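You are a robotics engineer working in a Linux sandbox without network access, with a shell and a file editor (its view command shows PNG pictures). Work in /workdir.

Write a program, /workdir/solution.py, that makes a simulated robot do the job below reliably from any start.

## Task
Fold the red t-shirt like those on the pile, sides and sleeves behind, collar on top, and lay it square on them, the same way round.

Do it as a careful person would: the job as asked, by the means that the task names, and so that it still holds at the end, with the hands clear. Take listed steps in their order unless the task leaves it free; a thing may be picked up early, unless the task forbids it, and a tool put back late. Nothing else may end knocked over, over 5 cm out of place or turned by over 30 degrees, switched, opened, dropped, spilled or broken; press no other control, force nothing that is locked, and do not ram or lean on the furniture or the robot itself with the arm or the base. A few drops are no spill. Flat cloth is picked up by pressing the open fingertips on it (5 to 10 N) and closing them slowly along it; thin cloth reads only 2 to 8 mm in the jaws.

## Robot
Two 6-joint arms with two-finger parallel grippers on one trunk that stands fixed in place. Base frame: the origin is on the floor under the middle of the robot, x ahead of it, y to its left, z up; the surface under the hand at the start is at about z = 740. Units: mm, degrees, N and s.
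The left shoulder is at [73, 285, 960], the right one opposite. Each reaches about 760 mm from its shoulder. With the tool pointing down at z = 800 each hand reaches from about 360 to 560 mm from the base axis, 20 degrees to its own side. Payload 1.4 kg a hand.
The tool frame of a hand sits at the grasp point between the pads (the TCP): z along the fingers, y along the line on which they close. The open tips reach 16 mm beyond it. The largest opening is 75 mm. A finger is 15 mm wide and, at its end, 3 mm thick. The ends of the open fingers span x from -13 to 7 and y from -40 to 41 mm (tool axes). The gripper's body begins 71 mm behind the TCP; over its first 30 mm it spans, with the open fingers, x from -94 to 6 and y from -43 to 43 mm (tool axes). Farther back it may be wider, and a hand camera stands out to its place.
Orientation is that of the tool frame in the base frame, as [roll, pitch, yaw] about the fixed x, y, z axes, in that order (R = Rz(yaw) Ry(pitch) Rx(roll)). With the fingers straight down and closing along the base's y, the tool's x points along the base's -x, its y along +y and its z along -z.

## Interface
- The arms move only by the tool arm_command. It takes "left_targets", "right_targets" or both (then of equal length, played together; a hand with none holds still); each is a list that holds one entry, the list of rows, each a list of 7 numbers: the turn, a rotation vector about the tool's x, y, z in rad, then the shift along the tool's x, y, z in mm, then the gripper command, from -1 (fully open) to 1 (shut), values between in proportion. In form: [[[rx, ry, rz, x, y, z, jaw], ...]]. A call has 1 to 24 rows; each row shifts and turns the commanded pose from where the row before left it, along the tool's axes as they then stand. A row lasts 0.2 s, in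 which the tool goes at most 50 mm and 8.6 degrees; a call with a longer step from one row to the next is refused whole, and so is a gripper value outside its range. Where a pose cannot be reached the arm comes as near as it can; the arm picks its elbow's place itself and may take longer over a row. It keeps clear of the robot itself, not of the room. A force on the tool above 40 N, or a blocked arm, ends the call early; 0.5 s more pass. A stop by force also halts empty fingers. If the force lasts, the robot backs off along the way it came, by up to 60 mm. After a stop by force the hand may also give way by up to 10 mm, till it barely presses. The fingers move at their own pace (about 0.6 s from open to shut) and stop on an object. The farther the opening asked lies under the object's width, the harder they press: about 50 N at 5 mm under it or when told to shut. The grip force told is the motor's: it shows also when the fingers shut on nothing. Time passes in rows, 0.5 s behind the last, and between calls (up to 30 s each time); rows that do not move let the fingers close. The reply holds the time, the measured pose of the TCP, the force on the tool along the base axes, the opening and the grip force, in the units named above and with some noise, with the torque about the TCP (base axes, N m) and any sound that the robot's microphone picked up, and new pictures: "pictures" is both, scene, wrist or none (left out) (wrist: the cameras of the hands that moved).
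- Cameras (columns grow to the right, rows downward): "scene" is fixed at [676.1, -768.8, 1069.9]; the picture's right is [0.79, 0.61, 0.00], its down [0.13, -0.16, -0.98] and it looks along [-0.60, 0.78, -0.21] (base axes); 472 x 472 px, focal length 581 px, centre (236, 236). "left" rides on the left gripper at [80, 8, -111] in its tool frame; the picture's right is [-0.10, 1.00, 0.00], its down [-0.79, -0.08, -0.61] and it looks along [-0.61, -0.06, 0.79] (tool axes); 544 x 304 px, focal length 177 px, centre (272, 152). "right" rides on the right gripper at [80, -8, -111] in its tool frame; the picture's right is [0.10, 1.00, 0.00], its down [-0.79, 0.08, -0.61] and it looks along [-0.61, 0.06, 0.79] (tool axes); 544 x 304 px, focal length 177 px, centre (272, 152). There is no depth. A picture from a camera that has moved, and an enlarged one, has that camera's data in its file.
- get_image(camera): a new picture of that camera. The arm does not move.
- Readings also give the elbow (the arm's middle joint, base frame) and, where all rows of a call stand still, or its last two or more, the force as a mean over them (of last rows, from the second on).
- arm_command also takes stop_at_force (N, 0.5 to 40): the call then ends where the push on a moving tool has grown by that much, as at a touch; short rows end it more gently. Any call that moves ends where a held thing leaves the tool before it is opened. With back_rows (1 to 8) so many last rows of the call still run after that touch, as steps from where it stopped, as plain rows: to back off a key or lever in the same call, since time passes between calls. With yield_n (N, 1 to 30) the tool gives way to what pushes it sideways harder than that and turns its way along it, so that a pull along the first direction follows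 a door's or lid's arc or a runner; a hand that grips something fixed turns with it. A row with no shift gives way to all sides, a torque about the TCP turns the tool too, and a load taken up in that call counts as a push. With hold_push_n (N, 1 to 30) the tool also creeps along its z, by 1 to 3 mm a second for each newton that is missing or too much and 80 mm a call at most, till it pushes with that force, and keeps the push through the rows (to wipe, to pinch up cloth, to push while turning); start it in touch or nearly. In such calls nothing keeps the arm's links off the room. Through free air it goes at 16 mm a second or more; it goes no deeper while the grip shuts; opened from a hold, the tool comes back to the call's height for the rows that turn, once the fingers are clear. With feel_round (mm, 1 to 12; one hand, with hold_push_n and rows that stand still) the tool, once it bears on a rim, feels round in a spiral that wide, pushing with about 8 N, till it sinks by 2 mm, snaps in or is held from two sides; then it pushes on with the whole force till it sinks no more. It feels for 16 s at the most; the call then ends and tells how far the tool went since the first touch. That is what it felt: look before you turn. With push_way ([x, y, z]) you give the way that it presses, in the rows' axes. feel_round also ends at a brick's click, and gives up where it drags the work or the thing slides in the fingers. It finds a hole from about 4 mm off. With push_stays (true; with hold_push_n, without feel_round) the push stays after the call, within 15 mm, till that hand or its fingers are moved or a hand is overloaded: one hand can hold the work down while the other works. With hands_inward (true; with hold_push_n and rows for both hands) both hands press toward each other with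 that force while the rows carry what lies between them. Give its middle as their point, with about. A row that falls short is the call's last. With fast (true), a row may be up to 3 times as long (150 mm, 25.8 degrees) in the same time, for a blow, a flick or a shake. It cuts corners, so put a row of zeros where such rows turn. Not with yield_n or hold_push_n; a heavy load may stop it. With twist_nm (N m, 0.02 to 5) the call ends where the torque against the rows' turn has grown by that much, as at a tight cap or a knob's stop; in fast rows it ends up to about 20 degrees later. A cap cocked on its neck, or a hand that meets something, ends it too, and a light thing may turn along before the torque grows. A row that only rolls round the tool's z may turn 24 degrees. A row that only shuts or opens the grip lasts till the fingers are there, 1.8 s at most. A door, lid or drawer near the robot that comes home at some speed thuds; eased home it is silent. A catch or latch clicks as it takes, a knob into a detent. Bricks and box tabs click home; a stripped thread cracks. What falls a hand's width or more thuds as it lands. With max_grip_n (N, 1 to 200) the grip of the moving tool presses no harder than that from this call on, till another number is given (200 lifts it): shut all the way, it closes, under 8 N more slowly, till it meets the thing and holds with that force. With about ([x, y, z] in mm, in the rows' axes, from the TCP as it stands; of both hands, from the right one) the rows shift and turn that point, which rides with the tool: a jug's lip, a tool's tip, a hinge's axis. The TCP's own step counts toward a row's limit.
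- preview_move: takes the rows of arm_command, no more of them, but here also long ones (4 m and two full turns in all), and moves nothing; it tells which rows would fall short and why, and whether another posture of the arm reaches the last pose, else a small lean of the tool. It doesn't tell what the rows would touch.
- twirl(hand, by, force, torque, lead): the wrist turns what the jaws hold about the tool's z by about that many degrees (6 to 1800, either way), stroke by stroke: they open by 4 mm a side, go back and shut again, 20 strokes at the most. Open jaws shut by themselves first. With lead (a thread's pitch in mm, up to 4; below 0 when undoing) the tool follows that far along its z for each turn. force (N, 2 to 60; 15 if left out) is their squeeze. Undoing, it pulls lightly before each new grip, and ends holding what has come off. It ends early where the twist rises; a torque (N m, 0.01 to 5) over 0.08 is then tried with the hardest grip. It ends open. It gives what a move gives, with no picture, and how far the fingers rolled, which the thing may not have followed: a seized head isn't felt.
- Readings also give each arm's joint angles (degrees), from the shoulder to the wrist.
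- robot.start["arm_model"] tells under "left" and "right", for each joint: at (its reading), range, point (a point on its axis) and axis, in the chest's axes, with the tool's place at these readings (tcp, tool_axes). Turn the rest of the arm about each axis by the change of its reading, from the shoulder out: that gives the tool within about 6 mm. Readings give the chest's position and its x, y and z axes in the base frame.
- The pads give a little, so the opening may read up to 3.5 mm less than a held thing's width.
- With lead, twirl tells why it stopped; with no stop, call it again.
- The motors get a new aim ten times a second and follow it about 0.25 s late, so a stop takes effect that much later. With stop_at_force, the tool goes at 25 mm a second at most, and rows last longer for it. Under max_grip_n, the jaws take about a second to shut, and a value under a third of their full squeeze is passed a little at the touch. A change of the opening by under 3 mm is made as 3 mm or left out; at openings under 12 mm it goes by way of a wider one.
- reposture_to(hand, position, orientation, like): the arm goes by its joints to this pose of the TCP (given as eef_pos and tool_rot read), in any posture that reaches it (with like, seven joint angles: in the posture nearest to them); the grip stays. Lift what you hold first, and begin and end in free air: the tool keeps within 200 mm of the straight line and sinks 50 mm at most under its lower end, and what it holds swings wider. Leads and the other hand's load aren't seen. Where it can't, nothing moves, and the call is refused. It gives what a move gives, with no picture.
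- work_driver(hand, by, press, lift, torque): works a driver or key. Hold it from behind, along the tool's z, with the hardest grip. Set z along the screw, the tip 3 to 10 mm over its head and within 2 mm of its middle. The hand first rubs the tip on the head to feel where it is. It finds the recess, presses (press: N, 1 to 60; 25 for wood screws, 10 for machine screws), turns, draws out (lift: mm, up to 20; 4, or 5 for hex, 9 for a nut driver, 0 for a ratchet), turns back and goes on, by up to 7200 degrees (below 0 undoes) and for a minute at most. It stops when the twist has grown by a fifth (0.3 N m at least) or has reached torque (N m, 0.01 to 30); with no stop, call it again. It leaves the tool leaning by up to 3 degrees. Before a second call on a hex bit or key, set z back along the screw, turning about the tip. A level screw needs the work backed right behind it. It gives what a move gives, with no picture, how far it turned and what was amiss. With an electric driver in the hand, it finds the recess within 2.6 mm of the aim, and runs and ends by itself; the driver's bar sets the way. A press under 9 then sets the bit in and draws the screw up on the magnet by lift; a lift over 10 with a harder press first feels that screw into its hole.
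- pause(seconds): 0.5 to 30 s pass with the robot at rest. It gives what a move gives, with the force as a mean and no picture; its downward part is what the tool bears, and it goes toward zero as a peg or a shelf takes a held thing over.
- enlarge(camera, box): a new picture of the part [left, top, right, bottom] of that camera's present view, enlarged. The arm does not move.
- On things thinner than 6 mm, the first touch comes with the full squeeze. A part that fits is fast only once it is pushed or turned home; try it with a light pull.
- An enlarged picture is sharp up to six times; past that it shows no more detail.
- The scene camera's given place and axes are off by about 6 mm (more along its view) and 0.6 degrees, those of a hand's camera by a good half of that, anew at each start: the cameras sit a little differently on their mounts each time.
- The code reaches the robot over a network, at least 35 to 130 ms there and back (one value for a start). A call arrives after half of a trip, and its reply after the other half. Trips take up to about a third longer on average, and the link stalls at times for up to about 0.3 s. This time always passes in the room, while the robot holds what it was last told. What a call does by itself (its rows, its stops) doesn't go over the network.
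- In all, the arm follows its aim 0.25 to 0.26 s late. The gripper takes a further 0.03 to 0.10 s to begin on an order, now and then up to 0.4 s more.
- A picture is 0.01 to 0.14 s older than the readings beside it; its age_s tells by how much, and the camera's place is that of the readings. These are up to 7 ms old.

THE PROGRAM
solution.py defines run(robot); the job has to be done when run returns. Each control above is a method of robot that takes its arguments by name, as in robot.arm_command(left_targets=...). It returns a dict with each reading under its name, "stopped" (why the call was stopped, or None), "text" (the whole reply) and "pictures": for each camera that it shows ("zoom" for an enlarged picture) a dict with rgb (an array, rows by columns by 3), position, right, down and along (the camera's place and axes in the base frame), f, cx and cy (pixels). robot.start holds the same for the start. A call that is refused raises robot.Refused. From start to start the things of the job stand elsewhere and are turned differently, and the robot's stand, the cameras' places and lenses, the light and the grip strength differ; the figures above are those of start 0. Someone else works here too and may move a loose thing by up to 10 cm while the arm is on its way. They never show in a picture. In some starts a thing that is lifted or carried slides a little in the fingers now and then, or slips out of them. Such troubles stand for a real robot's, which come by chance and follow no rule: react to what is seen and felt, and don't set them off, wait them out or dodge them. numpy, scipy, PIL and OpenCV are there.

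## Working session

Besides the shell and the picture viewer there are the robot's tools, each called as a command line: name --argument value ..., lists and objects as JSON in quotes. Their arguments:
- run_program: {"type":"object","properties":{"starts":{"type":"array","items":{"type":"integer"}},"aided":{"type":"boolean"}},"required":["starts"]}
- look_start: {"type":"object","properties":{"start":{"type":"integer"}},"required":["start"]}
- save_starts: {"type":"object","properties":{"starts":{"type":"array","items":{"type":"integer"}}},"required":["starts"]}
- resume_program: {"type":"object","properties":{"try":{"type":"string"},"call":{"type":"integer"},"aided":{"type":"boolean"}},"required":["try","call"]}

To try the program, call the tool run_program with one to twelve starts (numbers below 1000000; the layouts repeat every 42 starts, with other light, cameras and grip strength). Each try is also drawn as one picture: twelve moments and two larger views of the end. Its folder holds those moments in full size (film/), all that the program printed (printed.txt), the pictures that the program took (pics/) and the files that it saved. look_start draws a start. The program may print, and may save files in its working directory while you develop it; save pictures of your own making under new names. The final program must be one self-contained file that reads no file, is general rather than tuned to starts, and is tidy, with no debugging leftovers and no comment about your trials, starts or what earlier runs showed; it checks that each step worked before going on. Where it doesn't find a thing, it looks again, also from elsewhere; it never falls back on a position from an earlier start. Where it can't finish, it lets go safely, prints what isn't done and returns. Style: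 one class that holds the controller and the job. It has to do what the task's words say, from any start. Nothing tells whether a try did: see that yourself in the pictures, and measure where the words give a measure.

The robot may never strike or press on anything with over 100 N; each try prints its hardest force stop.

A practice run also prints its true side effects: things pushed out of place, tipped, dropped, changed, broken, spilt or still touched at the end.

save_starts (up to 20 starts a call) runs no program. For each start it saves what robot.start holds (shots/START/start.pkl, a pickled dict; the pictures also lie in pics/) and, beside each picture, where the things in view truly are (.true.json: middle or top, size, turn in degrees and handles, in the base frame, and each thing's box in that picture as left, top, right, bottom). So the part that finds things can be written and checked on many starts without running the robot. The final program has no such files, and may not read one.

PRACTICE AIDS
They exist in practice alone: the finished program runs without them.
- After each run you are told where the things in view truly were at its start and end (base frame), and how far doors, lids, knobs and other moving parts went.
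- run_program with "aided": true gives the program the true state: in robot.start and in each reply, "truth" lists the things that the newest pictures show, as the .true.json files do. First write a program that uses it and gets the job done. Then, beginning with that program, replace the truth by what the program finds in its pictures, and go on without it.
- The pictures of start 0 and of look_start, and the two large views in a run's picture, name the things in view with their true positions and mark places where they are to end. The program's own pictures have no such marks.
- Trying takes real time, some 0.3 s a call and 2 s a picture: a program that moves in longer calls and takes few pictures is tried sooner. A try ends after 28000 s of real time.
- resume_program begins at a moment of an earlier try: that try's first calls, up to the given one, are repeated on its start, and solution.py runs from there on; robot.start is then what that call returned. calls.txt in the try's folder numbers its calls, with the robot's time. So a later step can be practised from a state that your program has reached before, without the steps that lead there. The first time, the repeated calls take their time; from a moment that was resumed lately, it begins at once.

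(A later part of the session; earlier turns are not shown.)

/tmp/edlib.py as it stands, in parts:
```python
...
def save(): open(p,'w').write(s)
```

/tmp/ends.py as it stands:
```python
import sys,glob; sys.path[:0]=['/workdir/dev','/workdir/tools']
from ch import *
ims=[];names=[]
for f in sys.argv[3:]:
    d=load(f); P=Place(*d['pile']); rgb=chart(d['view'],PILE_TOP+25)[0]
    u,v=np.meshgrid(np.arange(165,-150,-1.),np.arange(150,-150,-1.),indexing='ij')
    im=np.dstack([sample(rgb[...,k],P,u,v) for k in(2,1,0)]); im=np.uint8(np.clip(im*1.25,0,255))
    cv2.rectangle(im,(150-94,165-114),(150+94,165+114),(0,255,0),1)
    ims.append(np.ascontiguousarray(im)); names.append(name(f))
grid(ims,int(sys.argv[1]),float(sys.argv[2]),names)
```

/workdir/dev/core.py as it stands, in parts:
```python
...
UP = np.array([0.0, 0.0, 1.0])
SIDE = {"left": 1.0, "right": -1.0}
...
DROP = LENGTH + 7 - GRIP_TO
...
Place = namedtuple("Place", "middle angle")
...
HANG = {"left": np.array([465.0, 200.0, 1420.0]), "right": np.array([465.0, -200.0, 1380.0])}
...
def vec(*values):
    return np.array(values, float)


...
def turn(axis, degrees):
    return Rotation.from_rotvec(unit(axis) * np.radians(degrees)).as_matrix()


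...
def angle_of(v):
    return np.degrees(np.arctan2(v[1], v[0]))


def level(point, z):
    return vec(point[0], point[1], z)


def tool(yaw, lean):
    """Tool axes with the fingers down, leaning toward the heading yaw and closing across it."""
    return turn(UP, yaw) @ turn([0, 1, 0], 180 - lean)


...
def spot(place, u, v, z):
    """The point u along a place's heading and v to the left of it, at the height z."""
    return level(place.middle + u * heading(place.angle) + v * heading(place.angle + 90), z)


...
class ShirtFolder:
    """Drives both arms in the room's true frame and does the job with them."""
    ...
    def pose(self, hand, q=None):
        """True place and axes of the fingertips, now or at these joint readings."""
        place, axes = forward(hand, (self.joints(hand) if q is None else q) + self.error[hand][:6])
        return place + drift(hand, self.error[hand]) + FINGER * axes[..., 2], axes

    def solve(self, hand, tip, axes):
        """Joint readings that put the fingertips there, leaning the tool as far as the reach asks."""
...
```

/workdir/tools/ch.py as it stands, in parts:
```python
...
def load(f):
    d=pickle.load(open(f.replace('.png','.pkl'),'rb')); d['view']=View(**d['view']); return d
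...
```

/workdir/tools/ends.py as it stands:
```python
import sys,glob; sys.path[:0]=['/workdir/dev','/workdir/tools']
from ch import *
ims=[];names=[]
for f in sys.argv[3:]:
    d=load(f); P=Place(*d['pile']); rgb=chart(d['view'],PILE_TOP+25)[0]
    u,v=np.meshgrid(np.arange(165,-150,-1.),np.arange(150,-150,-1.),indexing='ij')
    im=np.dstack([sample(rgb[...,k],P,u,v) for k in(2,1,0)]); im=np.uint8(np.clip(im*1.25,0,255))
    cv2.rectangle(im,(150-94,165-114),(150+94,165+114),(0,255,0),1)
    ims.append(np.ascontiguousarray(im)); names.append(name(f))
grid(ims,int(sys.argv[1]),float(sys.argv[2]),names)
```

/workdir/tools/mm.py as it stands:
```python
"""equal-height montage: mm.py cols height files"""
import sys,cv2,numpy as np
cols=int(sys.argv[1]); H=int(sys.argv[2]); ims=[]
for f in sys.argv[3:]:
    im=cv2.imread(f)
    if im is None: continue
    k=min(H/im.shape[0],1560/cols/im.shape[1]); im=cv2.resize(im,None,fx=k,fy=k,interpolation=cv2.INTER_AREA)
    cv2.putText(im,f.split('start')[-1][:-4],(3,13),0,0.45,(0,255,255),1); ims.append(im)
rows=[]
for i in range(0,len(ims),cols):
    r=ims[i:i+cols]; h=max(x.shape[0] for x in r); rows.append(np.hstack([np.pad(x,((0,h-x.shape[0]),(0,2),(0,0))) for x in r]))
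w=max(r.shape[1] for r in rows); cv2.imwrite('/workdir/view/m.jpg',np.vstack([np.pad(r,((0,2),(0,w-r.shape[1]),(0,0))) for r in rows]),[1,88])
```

View /workdir/view/m.jpg

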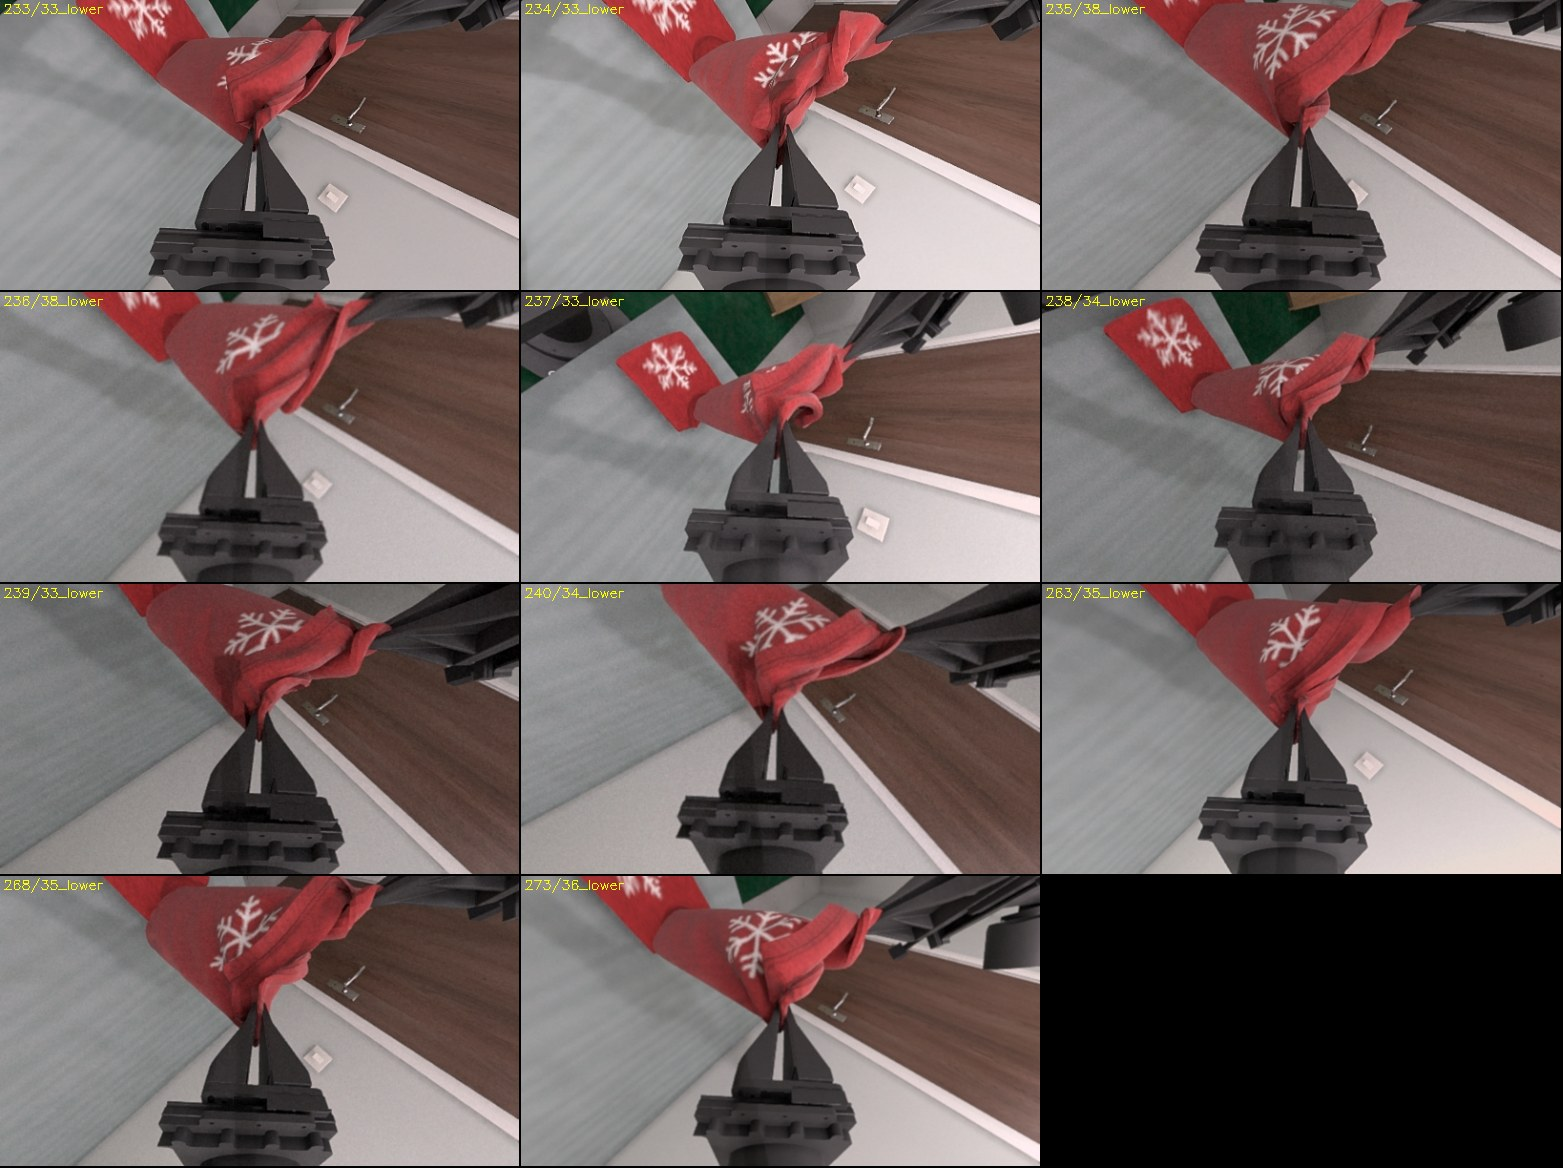

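```bash
cd /workdir; cat > /tmp/crease.py <<'E'
import sys,glob,re,ast; sys.path[:0]=['/workdir/dev','/workdir/tools']
from ch import *
rows=[]
for r in sorted(glob.glob('runs/027_start*')):
    log=open(r+'/log.txt').read(); m=re.search(r"lift grips (\[.*\])",log)
    if not m: continue
    g=ast.literal_eval(m.group(1)); H=[l for l in log.split('\n') if 'HANG' in l][:4]
    print(r[-3:],g)
    for f,l in zip(sorted(glob.glob(r+'/*_lower.pkl')),H):
        d=load(f); P=Place(*d['pile']); a=[ast.literal_eval(x) for x in re.findall(r'\[\[.*?\]\]',l)]; out=[]
        for (h,s),(tw,le) in zip(SIDE.items(),g):
            c=tool(0,le).T@vec(-s,0,0); c=turn(UP,-P.angle)@d['pose'][h][1]@c
            z=turn(UP,-P.angle)@d['pose'][h][1][:,2]
            out+=[tw,np.degrees(np.arcsin(c[2])),np.degrees(np.arctan2(c[0],s*c[1])),np.degrees(np.arcsin(z[0]))]
        print('   ',l.split()[3],np.round(out).astype(int),a[1][0][1],a[1][1][1]); rows.append([int(r[-3:])]+out+[a[1][0][1],a[1][1][1]])
R=np.array(rows); np.save('/tmp/R.npy',R); R=R[R[:,0]!=234]
X=np.c_[np.ones(len(R)),R[:,[1,2,3,6,7]]]
for k in(9,10):
    c=np.linalg.lstsq(X,R[:,k],rcond=None)[0]; print('1 twL elL azL elR azR',c.round(2),np.std(X@c-R[:,k]).round(1))
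E
python3 /tmp/crease.py
```

```text
233 [(23, 38), (25, -14)]
    T25 [23 -2 24  8 25 -6 27 18] 76 -34
    L47 [23 -7 37  0 25 -8 58  6] 54 -2
    T62 [23 12 35  9 25 16 56 20] 73 -42
    T47 [23 10 36  7 25  7 46 19] 71 -40
234 [(5, 38), (25, -14)]
    T25 [ 5 -2 24  8 25 -5 27 18] 17 -66
    L47 [ 5 -6 39 -1 25 -5 58  7] -1 -33
    T62 [ 5 13 38  8 25 17 55 21] 20 -62
    T47 [ 5 12 40  6 25  8 45 19] 18 -61
235 [(20, 38), (25, -14)]
    T25 [20 -4 24  3 25 -1 25 23] 63 -35
    L47 [20 -7 47 -8 25  2 55 14] 54 -6
    T62 [20 12 47  1 25 24 53 27] 63 -42
    T47 [20  8 43  1 25 13 42 26] 63 -43
236 [(25, 38), (25, -14)]
    T25 [25 -3 24  4 25 -2 26 21] 78 -4
    L47 [25 -6 44 -6 25 -1 56 12] 41 22
    T62 [25 12 43  3 25 22 53 26] 55 -2
    T47 [25  9 41  3 25 12 43 24] 60 -3
237 [(25, 38), (25, -14)]
    T25 [25  2 22 13 25 -9 28 14] 85 -5
    T47 [25 13 31 12 25  0 46 13] 81 8
    T62 [25 18 30 15 25 11 58 14] 85 13
    L47 [ 25  -1  31   7  25 -12  60   0] 68 32
238 [(23, 38), (25, -14)]
    T25 [23 -2 23  8 25 -5 27 18] 27 -43
    T47 [23 10 38  6 25  6 44 19] 30 -39
    T62 [23 13 38  8 25 18 55 21] 30 -38
    L47 [23 -6 40 -1 25 -4 59  7] 12 -14
239 [(20, 38), (25, -14)]
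    T25 [20 -3 24  6 25 -1 26 22] 30 -55
    T47 [20  9 41  3 25 11 42 24] 32 -56
    L47 [20 -4 47 -6 25  2 56 13] 13 -26
    T62 [20 15 45  4 25 23 52 27] 32 -60
240 [(15, 38), (25, -14)]
    T25 [15 -7 25  3 25  2 25 25] 52 -52
    T47 [15  4 43 -2 25 15 40 27] 46 -48
    L47 [ 15  -8  50 -11  25   8  53  19] 28 -32
    T62 [15  9 47 -1 25 28 51 30] 43 -51
263 [(12, 38), (25, -14)]
    T25 [12 -5 25  4 25 -1 25 23] 3 -75
    L47 [12 -6 48 -9 25  2 55 14] -9 -39
    T62 [12 11 46  1 25 24 53 26] 0 -67
    T47 [12  8 43  1 25 14 43 25] 5 -70
268 [(15, 38), (25, -14)]
    T25 [15 -6 25  3 25  2 25 24] -25 -60
    L47 [ 15  -6  52 -12  25   5  53  17] -35 -23
    T62 [15 13 52 -2 25 27 52 29] -30 -58
    T47 [15  6 44 -1 25 16 41 28] -27 -58
273 [(9, 38), (25, -14)]
    T25 [ 9 -8 26  3 25  3 24 25] 20 -58
    T47 [ 9  3 43 -2 25 16 41 27] 23 -59
    T62 [ 9 11 52 -2 25 30 51 31] 23 -68
    L47 [  9  -6  54 -13  25  10  52  20] 9 -38
1 twL elL azL elR azR [ 7.5   3.45  0.02 -1.53  0.67  0.36] 23.2
1 twL elL azL elR azR [-1.2639e+02  2.9500e+00 -4.9000e-01  7.0000e-02 -7.7000e-01  9.4000e-01] 13.6
```

```bash
cd /workdir; cat > /tmp/cr2.py <<'E'
import sys,glob; sys.path[:0]=['/workdir/dev','/workdir/tools']
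from ch import *
R=np.load('/tmp/R.npy'); D=np.vstack([R[R[:,0]==s]-R[R[:,0]==s].mean(0) for s in np.unique(R[:,0])])
for k,cols in((9,[2,3]),(9,[2,3,6,7]),(10,[6,7]),(10,[2,3,6,7])):
    c=np.linalg.lstsq(D[:,cols],D[:,k],rcond=None)[0]; print(k,cols,c.round(2),np.std(D[:,cols]@c-D[:,k]).round(1))
s=ShirtFolder.__new__(ShirtFolder); s.error={h:np.zeros(15) for h in SIDE}
for P in (Place(vec(355,-20,779),0),Place(vec(345,-65,779),10),Place(vec(370,10,779),-10)):
  print(P)
  for h,sg,le,sets in(('left',1,38,((25,32),(47,46),(25,60),(35,60),(47,60),(47,70))),('right',-1,-14,((25,-14),(47,-34),(25,-45),(35,-45),(47,-45),(35,-55)))):
    for tw,l in sets:
        out=[]
        for u,z in((25,DROP+42),(-40,DROP-24),(-97,DROP-62),(-140,DROP-115),(-148,DROP-165)):
            q=s.solve(h,spot(P,u,sg*67,779+z),tool(P.angle-90-sg*tw,l)); c=turn(UP,-P.angle)@s.pose(h,q)[1]@tool(0,le).T@vec(-sg,0,0)
            out.append('%4d%4d (%3d,%4d)'%(np.degrees(np.arcsin(c[2])),np.degrees(np.arctan2(c[0],sg*c[1])),q[4],q[5]))
        print('  ',h[0],tw,l,*out,sep='\t')
E
python3 /tmp/cr2.py
```

```text
9 [2, 3] [ 0.77 -0.74] 3.7
9 [2, 3, 6, 7] [ 0.66 -0.29  0.05 -0.35] 3.4
10 [6, 7] [-1.22  1.08] 3.3
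10 [2, 3, 6, 7] [-0.19  0.04 -1.06  1.03] 3.3
Place(middle=array([355., -20., 779.]), angle=0)
  	l	25	32	  -1  23 ( 52, -84)	   0  24 ( 55, -78)	   3  24 ( 58, -70)	   6  24 ( 60, -63)	   6  24 ( 61, -62)
  	l	47	46	  -6  42 ( 33,-111)	  -9  44 ( 35,-111)	 -10  48 ( 36,-111)	  -9  48 ( 41,-104)	  -7  46 ( 44,-100)
  	l	25	60	 -25  42 ( 16,-109)	 -27  33 ( 22,-100)	 -22  25 ( 29, -86)	 -21  24 ( 30, -77)	 -22  24 ( 30, -75)
  	l	35	60	 -29  43 ( 11,-110)	 -33  37 ( 14,-110)	 -29  40 ( 19,-111)	 -22  35 ( 30, -97)	 -22  35 ( 30, -95)Traceback (most recent call last):
  File "/tmp/cr2.py", line 13, in <module>
    q=s.solve(h,spot(P,u,sg*67,779+z),tool(P.angle-90-sg*tw,l)); c=turn(UP,-P.angle)@s.pose(h,q)[1]@tool(0,le).T@vec(-sg,0,0)
  File "/workdir/dev/core.py", line 449, in solve
    raise Setback(f"the {hand} hand cannot reach {tip.round()}")
core.Setback: the left hand cannot reach [ 258.   47. 1074.]
```

```bash
cd /workdir; cat > /tmp/cr2.py <<'E'
import sys,glob; sys.path[:0]=['/workdir/dev','/workdir/tools']
from ch import *
s=ShirtFolder.__new__(ShirtFolder); s.error={h:np.zeros(15) for h in SIDE}
for P in (Place(vec(355,-20,779),0),Place(vec(345,-65,779),-10),Place(vec(370,10,779),10)):
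  print(P)
  for h,sg,le,sets in(('left',1,38,((47,46),(25,55),(30,55),(37,52),(20,62))),('right',-1,-14,((47,-34),(25,-45),(35,-45),(47,-45),(35,-55)))):
    for tw,l in sets:
        out=[]
        for u,z in((25,DROP+42),(-40,DROP-24),(-97,DROP-62),(-140,DROP-115),(-148,DROP-165)):
          try:
            q=s.solve(h,spot(P,u,sg*67,779+z),tool(P.angle-90-sg*tw,l)); c=turn(UP,-P.angle)@s.pose(h,q)[1]@tool(0,le).T@vec(-sg,0,0)
            out.append('%4d%4d (%3d,%4d)'%(np.degrees(np.arcsin(c[2])),np.degrees(np.arctan2(c[0],sg*c[1])),q[4],q[5]))
          except Setback: out.append('   ---   ')
        print('  ',h[0],tw,l,*out,sep='\t')
E
python3 /tmp/cr2.py
```

```text
Place(middle=array([355., -20., 779.]), angle=0)
  	l	47	46	  -6  42 ( 33,-111)	  -9  44 ( 35,-111)	 -10  48 ( 36,-111)	  -9  48 ( 41,-104)	  -7  46 ( 44,-100)
  	l	25	55	 -21  37 ( 23,-101)	 -21  30 ( 28, -94)	 -17  25 ( 34, -82)	 -16  24 ( 36, -74)	 -16  25 ( 36, -72)
  	l	30	55	 -18  43 ( 21,-112)	 -21  38 ( 25,-106)	 -20  32 ( 31, -94)	 -16  29 ( 35, -83)	 -16  29 ( 35, -81)
  	l	37	52	 -15  42 ( 24,-111)	 -17  42 ( 27,-111)	 -18  42 ( 31,-106)	 -13  37 ( 38, -92)	 -14  37 ( 38, -91)
  	l	20	62	 -29  34 ( 17, -97)	 -27  24 ( 24, -88)	 -23  19 ( 28, -76)	 -23  19 ( 29, -67)	 -23  20 ( 30, -65)
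  	r	47	-34	  -3  57 ( 43,  48)	 -12  57 ( 46,  49)	 -18  55 ( 49,  52)	 -20  49 ( 55,  61)	 -20  46 ( 58,  64)
  	r	25	-45	 -29  47 ( 31,  63)	 -34  38 ( 36,  65)	 -33  30 ( 41,  71)	 -31  25 ( 45,  78)	 -31  24 ( 45,  79)
  	r	35	-45	 -18  58 ( 29,  50)	 -28  53 ( 34,  50)	 -33  47 ( 38,  55)	 -31  34 ( 47,  67)	 -31  35 ( 47,  67)
  	r	47	-45	  -4  66 ( 31,  36)	 -16  67 ( 34,  35)	 -25  65 ( 36,  38)	 -31  54 ( 44,  48)	 -31  46 ( 50,  55)
  	r	35	-55	 -16  71 ( 16,  33)	 -29  70 ( 19,  30)	 -39  64 ( 23,  34)	 -42  38 ( 37,  55)	 -41  35 ( 39,  58)
Place(middle=array([345., -65., 779.]), angle=-10)
  	l	47	46	  -4  38 ( 35,-110)	  -7  39 ( 36,-110)	  -9  42 ( 37,-111)	  -9  46 ( 41,-111)	  -8  47 ( 44,-110)
  	l	25	55	 -18  38 ( 22,-107)	 -21  33 ( 27,-103)	 -20  28 ( 31, -95)	 -16  25 ( 35, -86)	 -16  25 ( 35, -85)
  	l	30	55	 -17  40 ( 21,-111)	 -20  38 ( 25,-111)	 -20  36 ( 28,-106)	 -16  29 ( 35, -95)	 -16  29 ( 35, -94)
  	l	37	52	 -13  39 ( 26,-111)	 -17  38 ( 28,-111)	 -17  40 ( 30,-111)	 -15  39 ( 35,-106)	 -14  36 ( 38,-102)
  	l	20	62	 -26  38 ( 15,-105)	 -28  29 ( 20,-100)	 -25  21 ( 26, -89)	 -23  19 ( 28, -82)	 -23  19 ( 28, -80)
  	r	47	-34	  -7  59 ( 41,  48)	 -16  58 ( 44,  50)	 -21  55 ( 47,  56)	 -20  48 ( 56,  69)	 -19  47 ( 57,  71)
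  	r	25	-45	 -32  47 ( 29,  64)	 -36  36 ( 36,  68)	 -33  28 ( 41,  77)	 -31  24 ( 45,  86)	 -31  24 ( 45,  87)
  	r	35	-45	 -23  60 ( 27,  49)	 -32  54 ( 32,  51)	 -35  45 ( 37,  59)	 -31  34 ( 46,  73)	 -31  34 ( 45,  74)
  	r	47	-45	  -9  69 ( 27,  35)	 -21  69 ( 30,  34)	 -30  66 ( 33,  39)	 -32  50 ( 45,  57)	 -31  47 ( 48,  62)
  	r	35	-55	 -20  75 ( 12,  28)	 -30  78 ( 11,  19)	 -44  67 ( 19,  32)	 -40  34 ( 37,  64)	 -41  34 ( 37,  65)
Place(middle=array([370.,  10., 779.]), angle=10)
  	l	47	46	  -8  47 ( 32,-111)	  -9  51 ( 34,-113)	 -11  50 ( 38,-102)	  -7  47 ( 44, -89)	  -7  47 ( 44, -87)
  	l	25	55	 -23  34 ( 25, -91)	 -20  27 ( 32, -80)	 -16  25 ( 36, -69)	 -16  24 ( 39, -59)	 -16  25 ( 39, -57)
  	l	30	55	 -21  42 ( 22,-102)	 -21  34 ( 29, -91)	 -16  29 ( 35, -78)	 -16  29 ( 37, -68)	 -16  29 ( 37, -66)
  	l	37	52	 -15  48 ( 24,-113)	 -18  44 ( 29,-103)	 -16  38 ( 35, -90)	 -14  36 ( 38, -78)	 -13  37 ( 38, -76)
  	l	20	62	 -30  29 ( 20, -84)	 -23  19 ( 29, -73)	 -23  19 ( 31, -61)	 -23  20 ( 34, -51)	 -23  20 ( 35, -49)
  	r	47	-34	   7  53 ( 44,  44)	  -4  55 ( 49,  43)	 -11  55 ( 50,  44)	 -17  52 ( 55,  48)	 -19  47 ( 60,  53)
  	r	25	-45	 -21  49 ( 30,  57)	 -28  42 ( 35,  56)	 -32  36 ( 39,  58)	 -31  25 ( 47,  65)	 -31  25 ( 47,  66)
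  	r	35	-45	  -7  57 ( 30,  46)	 -19  54 ( 35,  43)	 -26  51 ( 37,  44)	 -31  42 ( 45,  50)	 -31  34 ( 50,  56)
  	r	47	-45	   7  61 ( 33,  34)	  -7  64 ( 37,  31)	 -15  64 ( 39,  31)	 -25  59 ( 44,  35)	 -29  51 ( 51,  42)
  	r	35	-55	  -4  67 ( 18,  32)	 -18  67 ( 22,  25)	 -27  67 ( 24,  23)	 -38  55 ( 33,  33)	 -41  36 ( 42,  46)
```

```bash
cd /workdir; python3 - <<'E'
import sys,glob; sys.path[:0]=['/workdir/dev','/workdir/tools']
from ch import *
for i,r in enumerate(sorted(glob.glob('runs/027_start*'))):
    e=sorted(glob.glob(r+'/*_end.pkl'))
    if not e: continue
    d=load(e[0]); T=d['things']['shirt']; P=d['things']['pile']
    if i==0: print(T); print(P)
    pl=Place(np.array(P['centre']),P['yaw']+90); loc=lambda p:((np.array(p)-pl.middle)@turn(UP,pl.angle)).round().astype(int).tolist()
    print(r[-3:],T.get('size'),loc(T['centre']),round(T['yaw']-P['yaw']),T.get('lies_open'),[c[:2] for c in loc(T['corners'])],T['top_z'])
E
```

```text
{'name': 'red t-shirt', 'centre': [346.0, -4.0, 797.0], 'corners': [[252.0, 72.0, 804.0], [244.0, -87.0, 798.0], [463.0, -68.0, 803.0], [465.0, 72.0, 795.0]], 'top_z': 825.0, 'own_corners': [[419.0, 55.0, 783.0], [412.0, -47.0, 786.0], [356.0, 16.0, 802.0], [371.0, -9.0, 788.0]], 'lies_open': 0.26, 'neck': [461.0, 15.0, 781.0]}
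{'name': 'folded red t-shirt', 'centre': [347.0, -7.0, 771.0], 'size': [189.0, 229.0, 21.0], 'yaw': -92.0, 'tilt': 0, 'foot_top_z': [761.0, 782.0]}Traceback (most recent call last):
  File "<stdin>", line 9, in <module>
KeyError: 'yaw'
```

```bash
cd /workdir; grep -h -m1 "end box" runs/027_start*/log.txt; F=""; for s in 233 234 235 236 237 238 239 240 263 268 273; do F="$F $(ls runs/027_start$s/*_end_scene.png | head -1)"; done; python3 tools/mm.py 4 330 $F
```

```text
362 end box [[-97, 80, 25], [-100, -80, 19], [119, -54, 24], [116, 86, 16]] 825.0 [1, 4, -8]
372 end box [[-101, -85, 12], [123, -84, 17], [108, 82, 11], [-74, 121, 7]] 834.0 [1, 1, -8]
332 end box [[-102, 59, 9], [-106, -80, 14], [83, -68, 14], [86, 81, 23]] 838.0 [2, 1, -8]
370 end box [[-93, 119, 8], [-107, -76, 20], [120, -86, 24], [137, 93, -4]] 814.0 [2, 1, -8]
350 end box [[-98, -60, 20], [136, -85, 13], [137, 87, -11], [-86, 105, 9]] 814.0 [2, 0, -8]
347 end box [[-102, 94, 26], [-100, -89, 14], [119, -79, 17], [126, 82, 15]] 814.0 [3, 0, -8]
353 end box [[-99, -88, 16], [128, -71, 0], [137, 80, -7], [-88, 109, 16]] 816.0 [1, 0, -8]
355 end box [[-106, 67, 24], [-114, -74, 19], [106, -64, 25], [111, 77, 23]] 824.0 [-1, 4, -8]
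345 end box [[-99, 95, 17], [-103, -105, 9], [104, -85, 16], [112, 79, 17]] 842.0 [4, 4, -8]
344 end box [[-110, 66, 17], [-98, -89, 12], [110, -77, 36], [77, 89, 13]] 828.0 [-3, 4, -8]
345 end box [[-107, 60, 12], [-120, -93, 16], [113, -69, 23], [109, 75, 21]] 824.0 [1, -1, -8]
```

View /workdir/view/m.jpg

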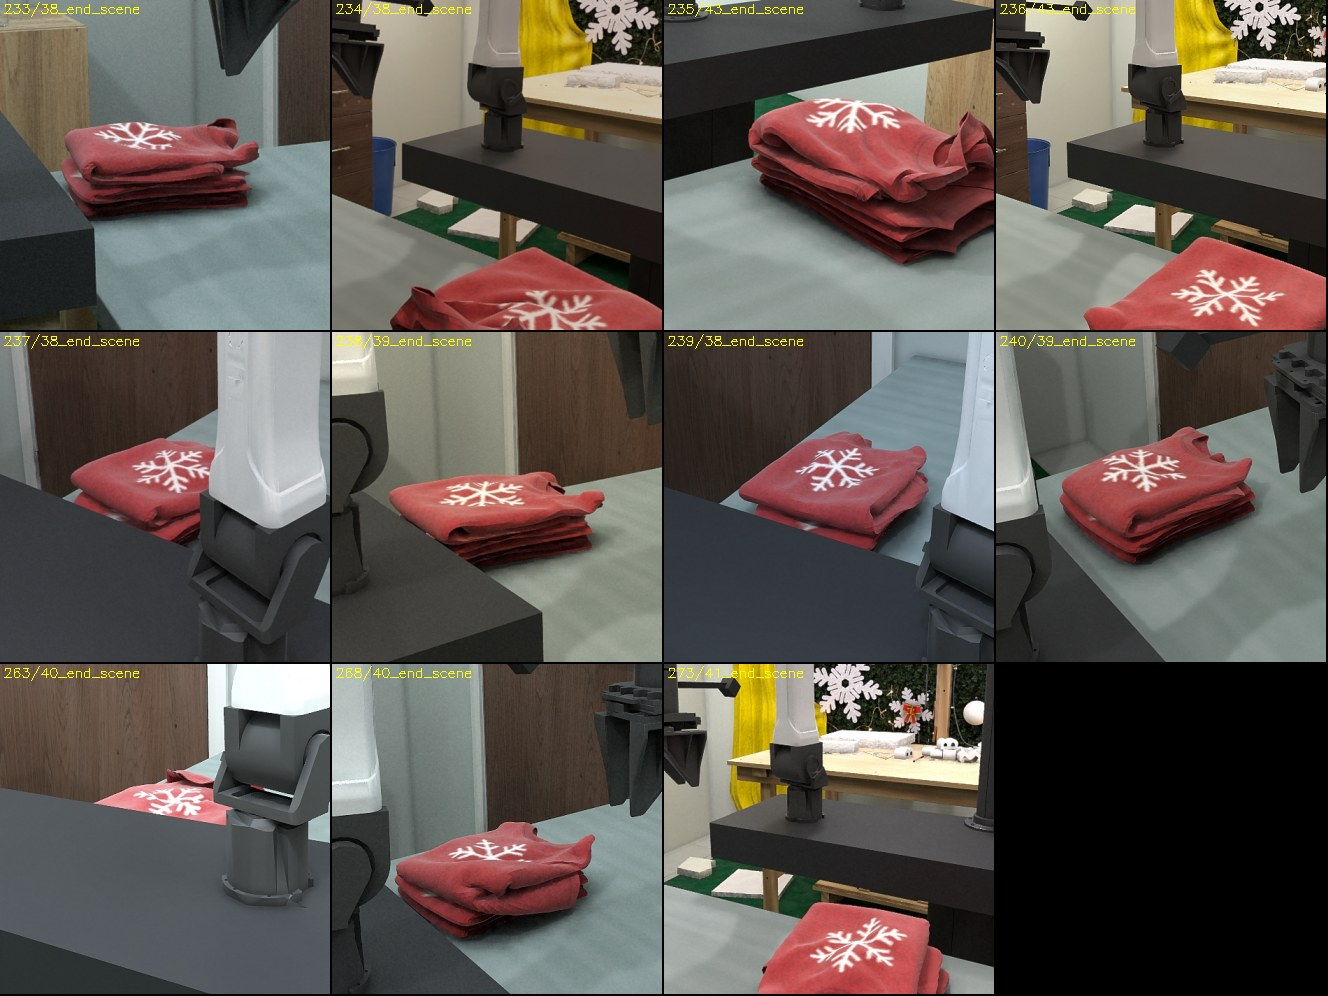

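```bash
cd /workdir; F=""; for r in runs/023_*; do F="$F $(ls $r/*_end.pkl 2>/dev/null| sed -n 2p)"; done; python3 tools/ends.py 6 0.8 $F; cp view/m.jpg view/a.jpg; python3 tools/mm.py 4 220 $(ls runs/027_start274/*_hang.png | head -12) $(ls runs/022_start160/*_hang.png | head -4); sed -n '/def take_from_basket/,/return True/p' dev/core.py >/dev/null; grep -E " hang " runs/027_start274/trace.txt | head -24 | cut -c1-260 | awk 'NR%3==1'
```

```text
69 arm hang 125.8 458 L [354, -68, 1053] [-0.6, -0.5, 0.2] 55.6 0.1 R [463, -196, 1373] [-0.4, -0.1, -1.6] 2.7 54.7 | [[545.0, -182.0, 965.0], [548.0, -136.0, 1127.0], [466.0, -193.0, 1372.0], [469.0, -219.0, 971.0]] [424.0, -180.0, 1188.0] 0.1 
72 get hang 126.9 476 L [354, -68, 1053] [-0.4, 1.0, 0.7] 55.6 0.1 R [463, -196, 1373] [-0.3, -0.1, -0.8] 2.7 54.8 | [[544.0, -186.0, 965.0], [552.0, -140.0, 1127.0], [465.0, -193.0, 1372.0], [466.0, -218.0, 971.0]] [423.0, -178.0, 1188.0] 0.1 
75 pau hang 129.6 512 L [353, -62, 1019] [0.0, -0.6, -0.9] 55.6 0.1 R [463, -196, 1373] [0.4, -0.3, -0.3] 2.7 55.0 | [[542.0, -183.0, 965.0], [553.0, -140.0, 1128.0], [465.0, -193.0, 1373.0], [463.0, -212.0, 970.0]] [421.0, -176.0, 1189.0] 0.09 
78 arm hang 132.3 561 L [487, -233, 984] [-1.3, 3.0, 0.2] 55.6 0.1 R [463, -196, 1373] [-0.3, -0.2, -0.9] 2.7 54.9 | [[558.0, -183.0, 968.0], [558.0, -139.0, 1129.0], [465.0, -193.0, 1373.0], [470.0, -221.0, 971.0]] [426.0, -176.0, 1188.0] 0.1 
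110 get hang 195.1 1093 L [353, -66, 1050] [-0.5, 0.0, 0.8] 56.0 0.0 R [464, -202, 1382] [-1.2, 0.4, -2.3] 3.8 54.9 | [[483.0, -207.0, 911.0], [547.0, -166.0, 1080.0], [469.0, -200.0, 1369.0], [442.0, -109.0, 935.0]] [428.0, -237.0, 1145.0] 0.12 
113 pau hang 197.4 1136 L [353, -66, 1050] [0.4, 0.5, 1.5] 56.0 0.1 R [464, -201, 1382] [0.3, -0.2, -1.4] 3.8 54.9 | [[502.0, -248.0, 914.0], [551.0, -157.0, 1081.0], [469.0, -200.0, 1369.0], [450.0, -155.0, 927.0]] [431.0, -252.0, 1148.0] 0.12 
116 get hang 198.6 1166 L [353, -66, 1050] [0.4, -0.6, -0.9] 56.0 0.0 R [464, -201, 1382] [0.1, -1.0, -0.4] 3.8 54.8 | [[500.0, -254.0, 915.0], [554.0, -166.0, 1081.0], [469.0, -200.0, 1369.0], [451.0, -159.0, 927.0]] [430.0, -253.0, 1149.0] 0.12 
119 arm hang 201.2 1224 L [356, -64, 1021] [0.6, -0.9, -0.1] 56.0 0.0 R [464, -201, 1382] [-1.0, 0.8, -1.3] 3.8 54.9 | [[499.0, -253.0, 915.0], [551.0, -179.0, 1079.0], [469.0, -199.0, 1369.0], [447.0, -160.0, 927.0]] [432.0, -254.0, 1149.0] 0.12 
```

View /workdir/view/a.jpg

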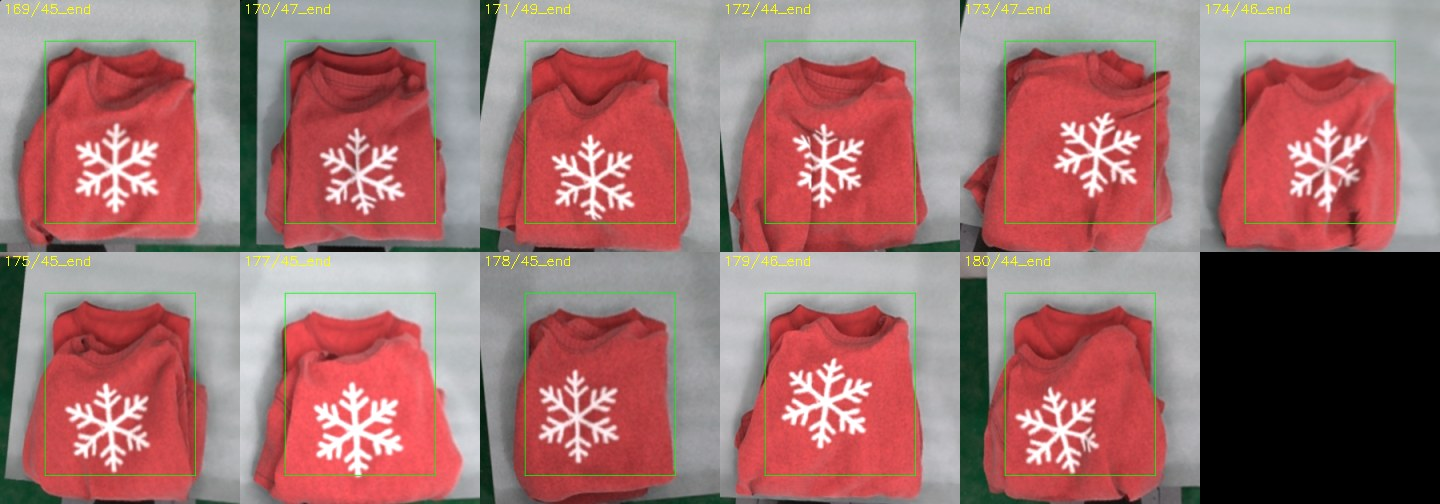

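View /workdir/view/m.jpg

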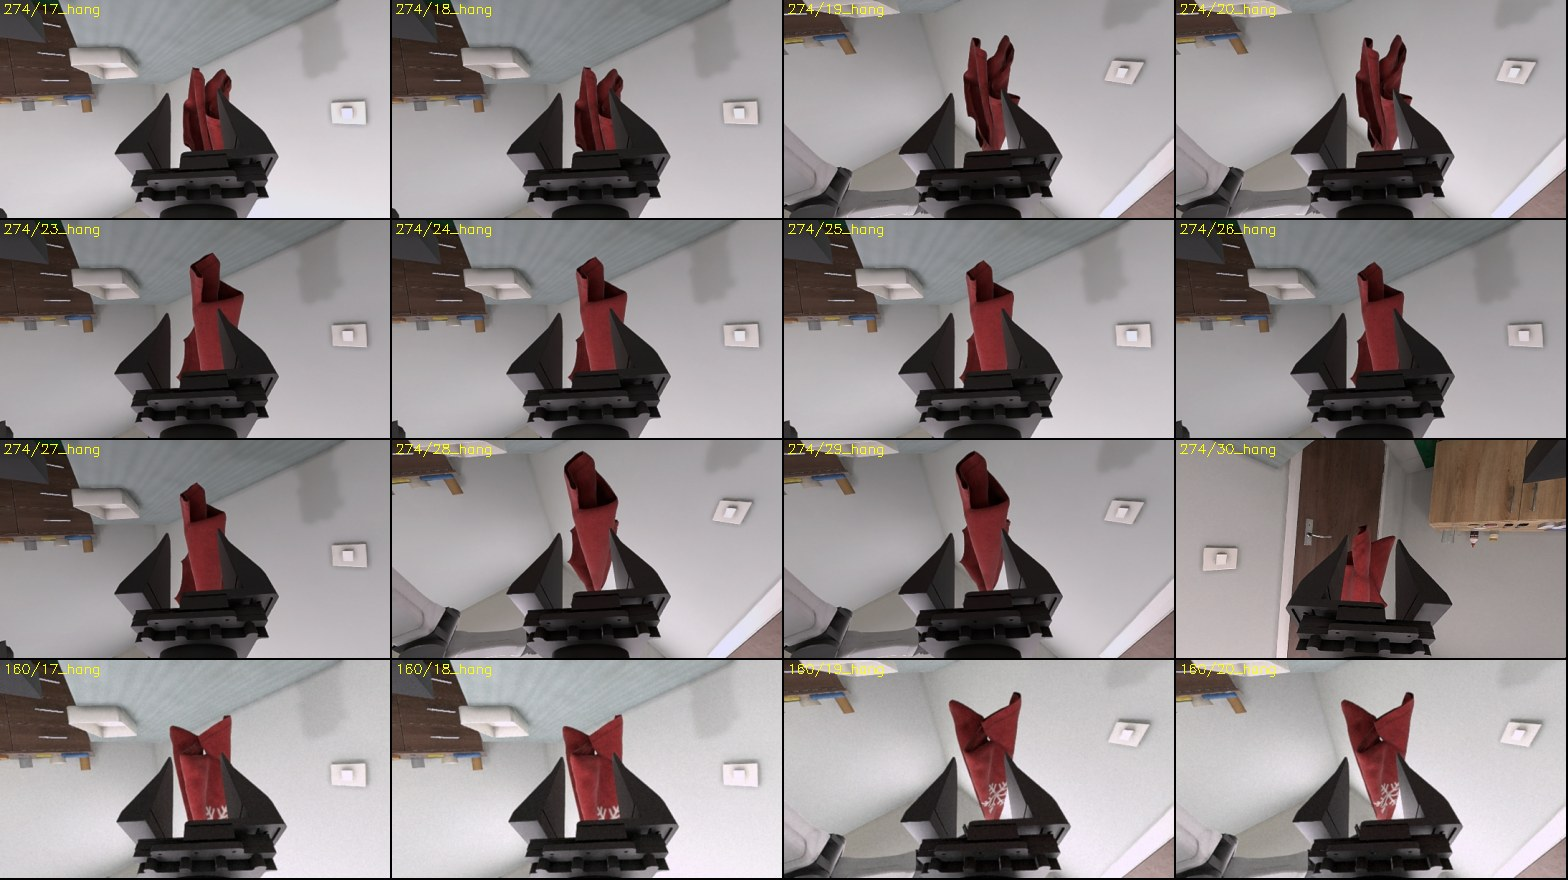

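```bash
cd /workdir; F="$(ls runs/027_start233/*_first.pkl | head -1)"; for r in runs/027_*; do F="$F $(ls $r/*_first.pkl | tail -n +2)"; done; F="$F $(ls runs/027_start274/*_first.pkl | head -1)"; python3 tools/ch.py 5 0.57 $F
```

```text
(no output)
```

View /workdir/view/m.jpg

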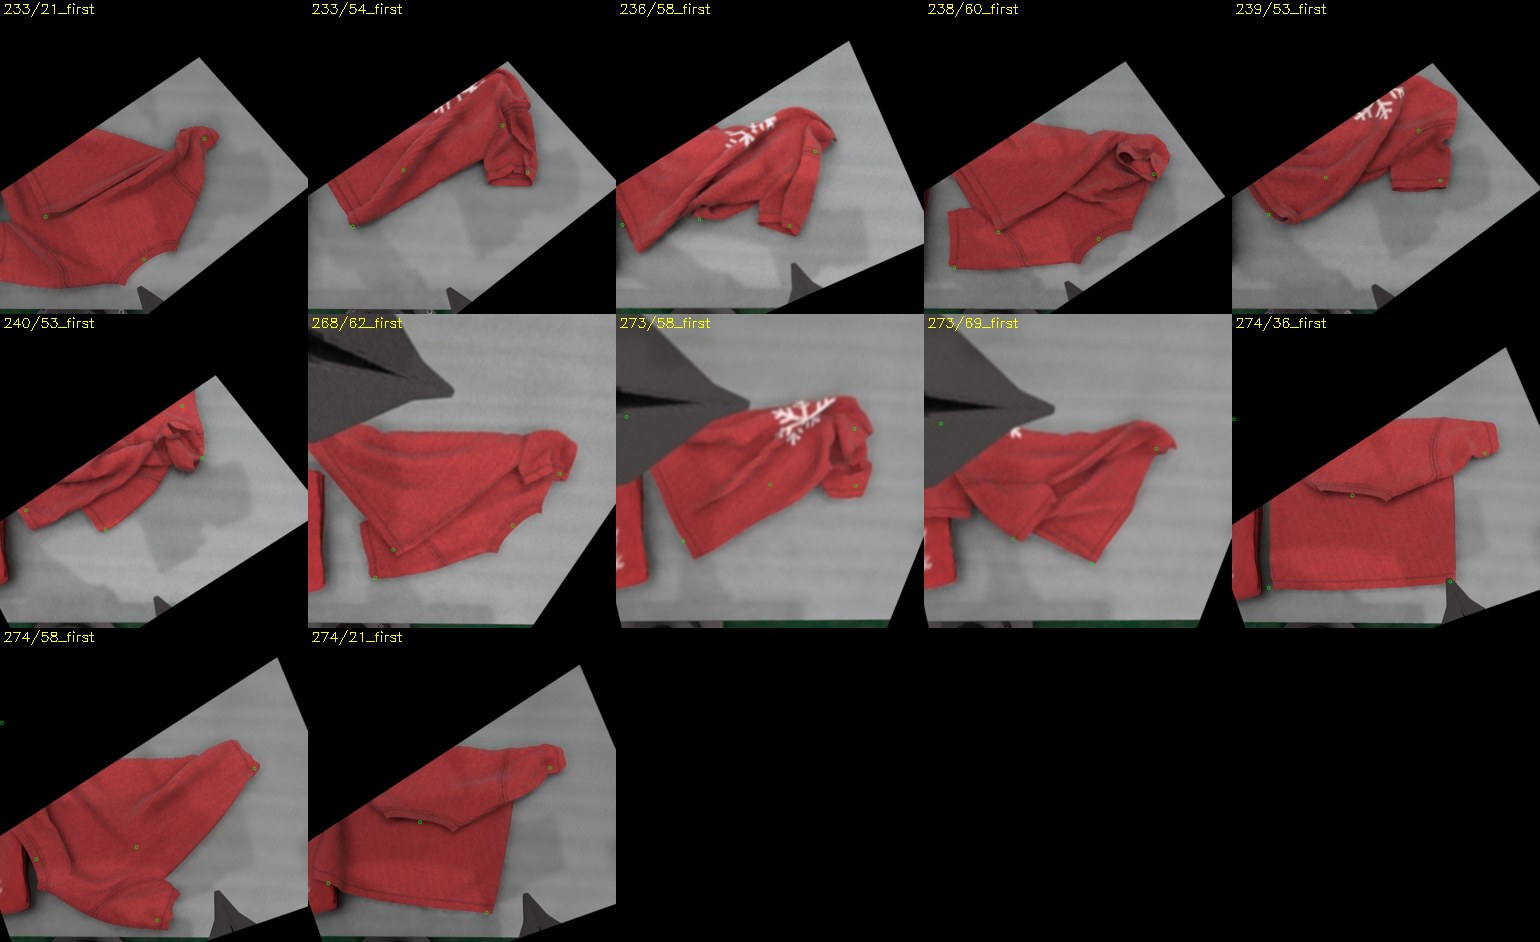

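```bash
cd /workdir; cat > /tmp/hang.py <<'E'
import sys,glob; sys.path[:0]=['/workdir/dev','/workdir/tools']
from ch import *
out=[]
for r in sorted(glob.glob('runs/02[2-7]_start*')+glob.glob('runs/01[78]_start*')):
    fs=sorted(glob.glob(r+'/*_hang.pkl'))
    if not fs: continue
    n0=int(fs[0].split('/')[-1][:2]); fs=[f for i,f in enumerate(fs) if int(f.split('/')[-1].split('_')[0])==n0+i]
    try: d0=load(fs[0]); d=load(fs[-1])
    except Exception as e: continue
    C=np.array(d['things']['shirt']['own_corners'])+d['off']; e=d['view'].eye; a=angle_of(HANG['right']-e); L=(C-level(HANG['right'],0))@turn(UP,a)
    out.append((C[3,2]-C[0,2],r[5:8]+':'+r[-3:],L[0].round().astype(int).tolist(),L[3].round().astype(int).tolist(),d0['view'].eye.round(),e.round()))
out.sort()
for o in out[:16]+out[16::8]: print(int(o[0]),*o[1:])
print(len(out))
E
python3 /tmp/hang.py
```

```text
0 025:224 [12, -83, 745] [93, -59, 745] [ 269.   54. 1059.] [277. -50. 947.]
2 022:166 [-28, 89, 971] [-18, 4, 973] [ 264.   57. 1064.] [279.  39. 948.]
2 025:222 [30, -7, 747] [101, 47, 749] [ 273.   57. 1065.] [276. -50. 947.]
2 027:239 [-13, 103, 968] [12, -2, 970] [ 265.   58. 1059.] [277.  49. 952.]
3 023:173 [-52, 83, 959] [-14, -13, 962] [ 265.   57. 1055.] [280.  40. 950.]
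3 023:175 [-43, 94, 967] [-16, -1, 970] [ 265.   60. 1060.] [278.  48. 953.]
3 027:236 [-79, 36, 957] [8, 38, 960] [ 260.   59. 1064.] [273.  45. 944.]
4 017:138 [-41, 62, 958] [8, 20, 962] [ 260.   61. 1061.] [276.  46. 946.]
4 022:161 [-51, 54, 958] [9, 15, 962] [ 269.   51. 1055.] [281.  35. 955.]
5 017:142 [-62, 61, 958] [18, 40, 963] [ 261.   58. 1062.] [272.  43. 946.]
5 018:148 [-24, -33, 954] [32, 40, 959] [ 256.   64. 1055.] [274.  45. 947.]
5 022:165 [2, 75, 970] [5, -1, 975] [ 267.   60. 1061.] [278.  47. 951.]
5 023:174 [-13, 84, 963] [38, 8, 968] [ 264.   70. 1061.] [273.  47. 945.]
5 023:179 [-85, 42, 960] [1, 4, 965] [ 263.   65. 1060.] [275.  46. 949.]
5 024:183 [-55, 42, 948] [0, -9, 953] [ 268.   57. 1065.] [279.  40. 954.]
5 024:184 [-8, 84, 956] [12, 2, 961] [ 263.   63. 1063.] [274.  45. 951.]
5 024:221 [-30, 76, 962] [28, 11, 967] [ 258.   62. 1058.] [270.  50. 948.]
6 017:144 [-41, 66, 959] [18, 3, 965] [ 262.   58. 1063.] [275.  45. 947.]
6 023:177 [-60, -34, 959] [34, 52, 965] [ 259.   59. 1062.] [275.  41. 947.]
7 018:153 [-41, 73, 966] [55, 13, 973] [ 260.   58. 1057.] [276.  44. 945.]
8 017:134 [-28, -56, 959] [-27, 71, 967] [ 260.   60. 1062.] [275.  43. 952.]
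9 024:182 [-64, -37, 954] [1, 58, 963] [ 259.   66. 1059.] [274.  46. 945.]
10 022:163 [-35, -50, 963] [2, 65, 973] [ 267.   54. 1062.] [280.  41. 954.]
11 023:172 [-63, -15, 950] [28, 64, 961] [ 262.   62. 1058.] [275.  44. 945.]
74
```

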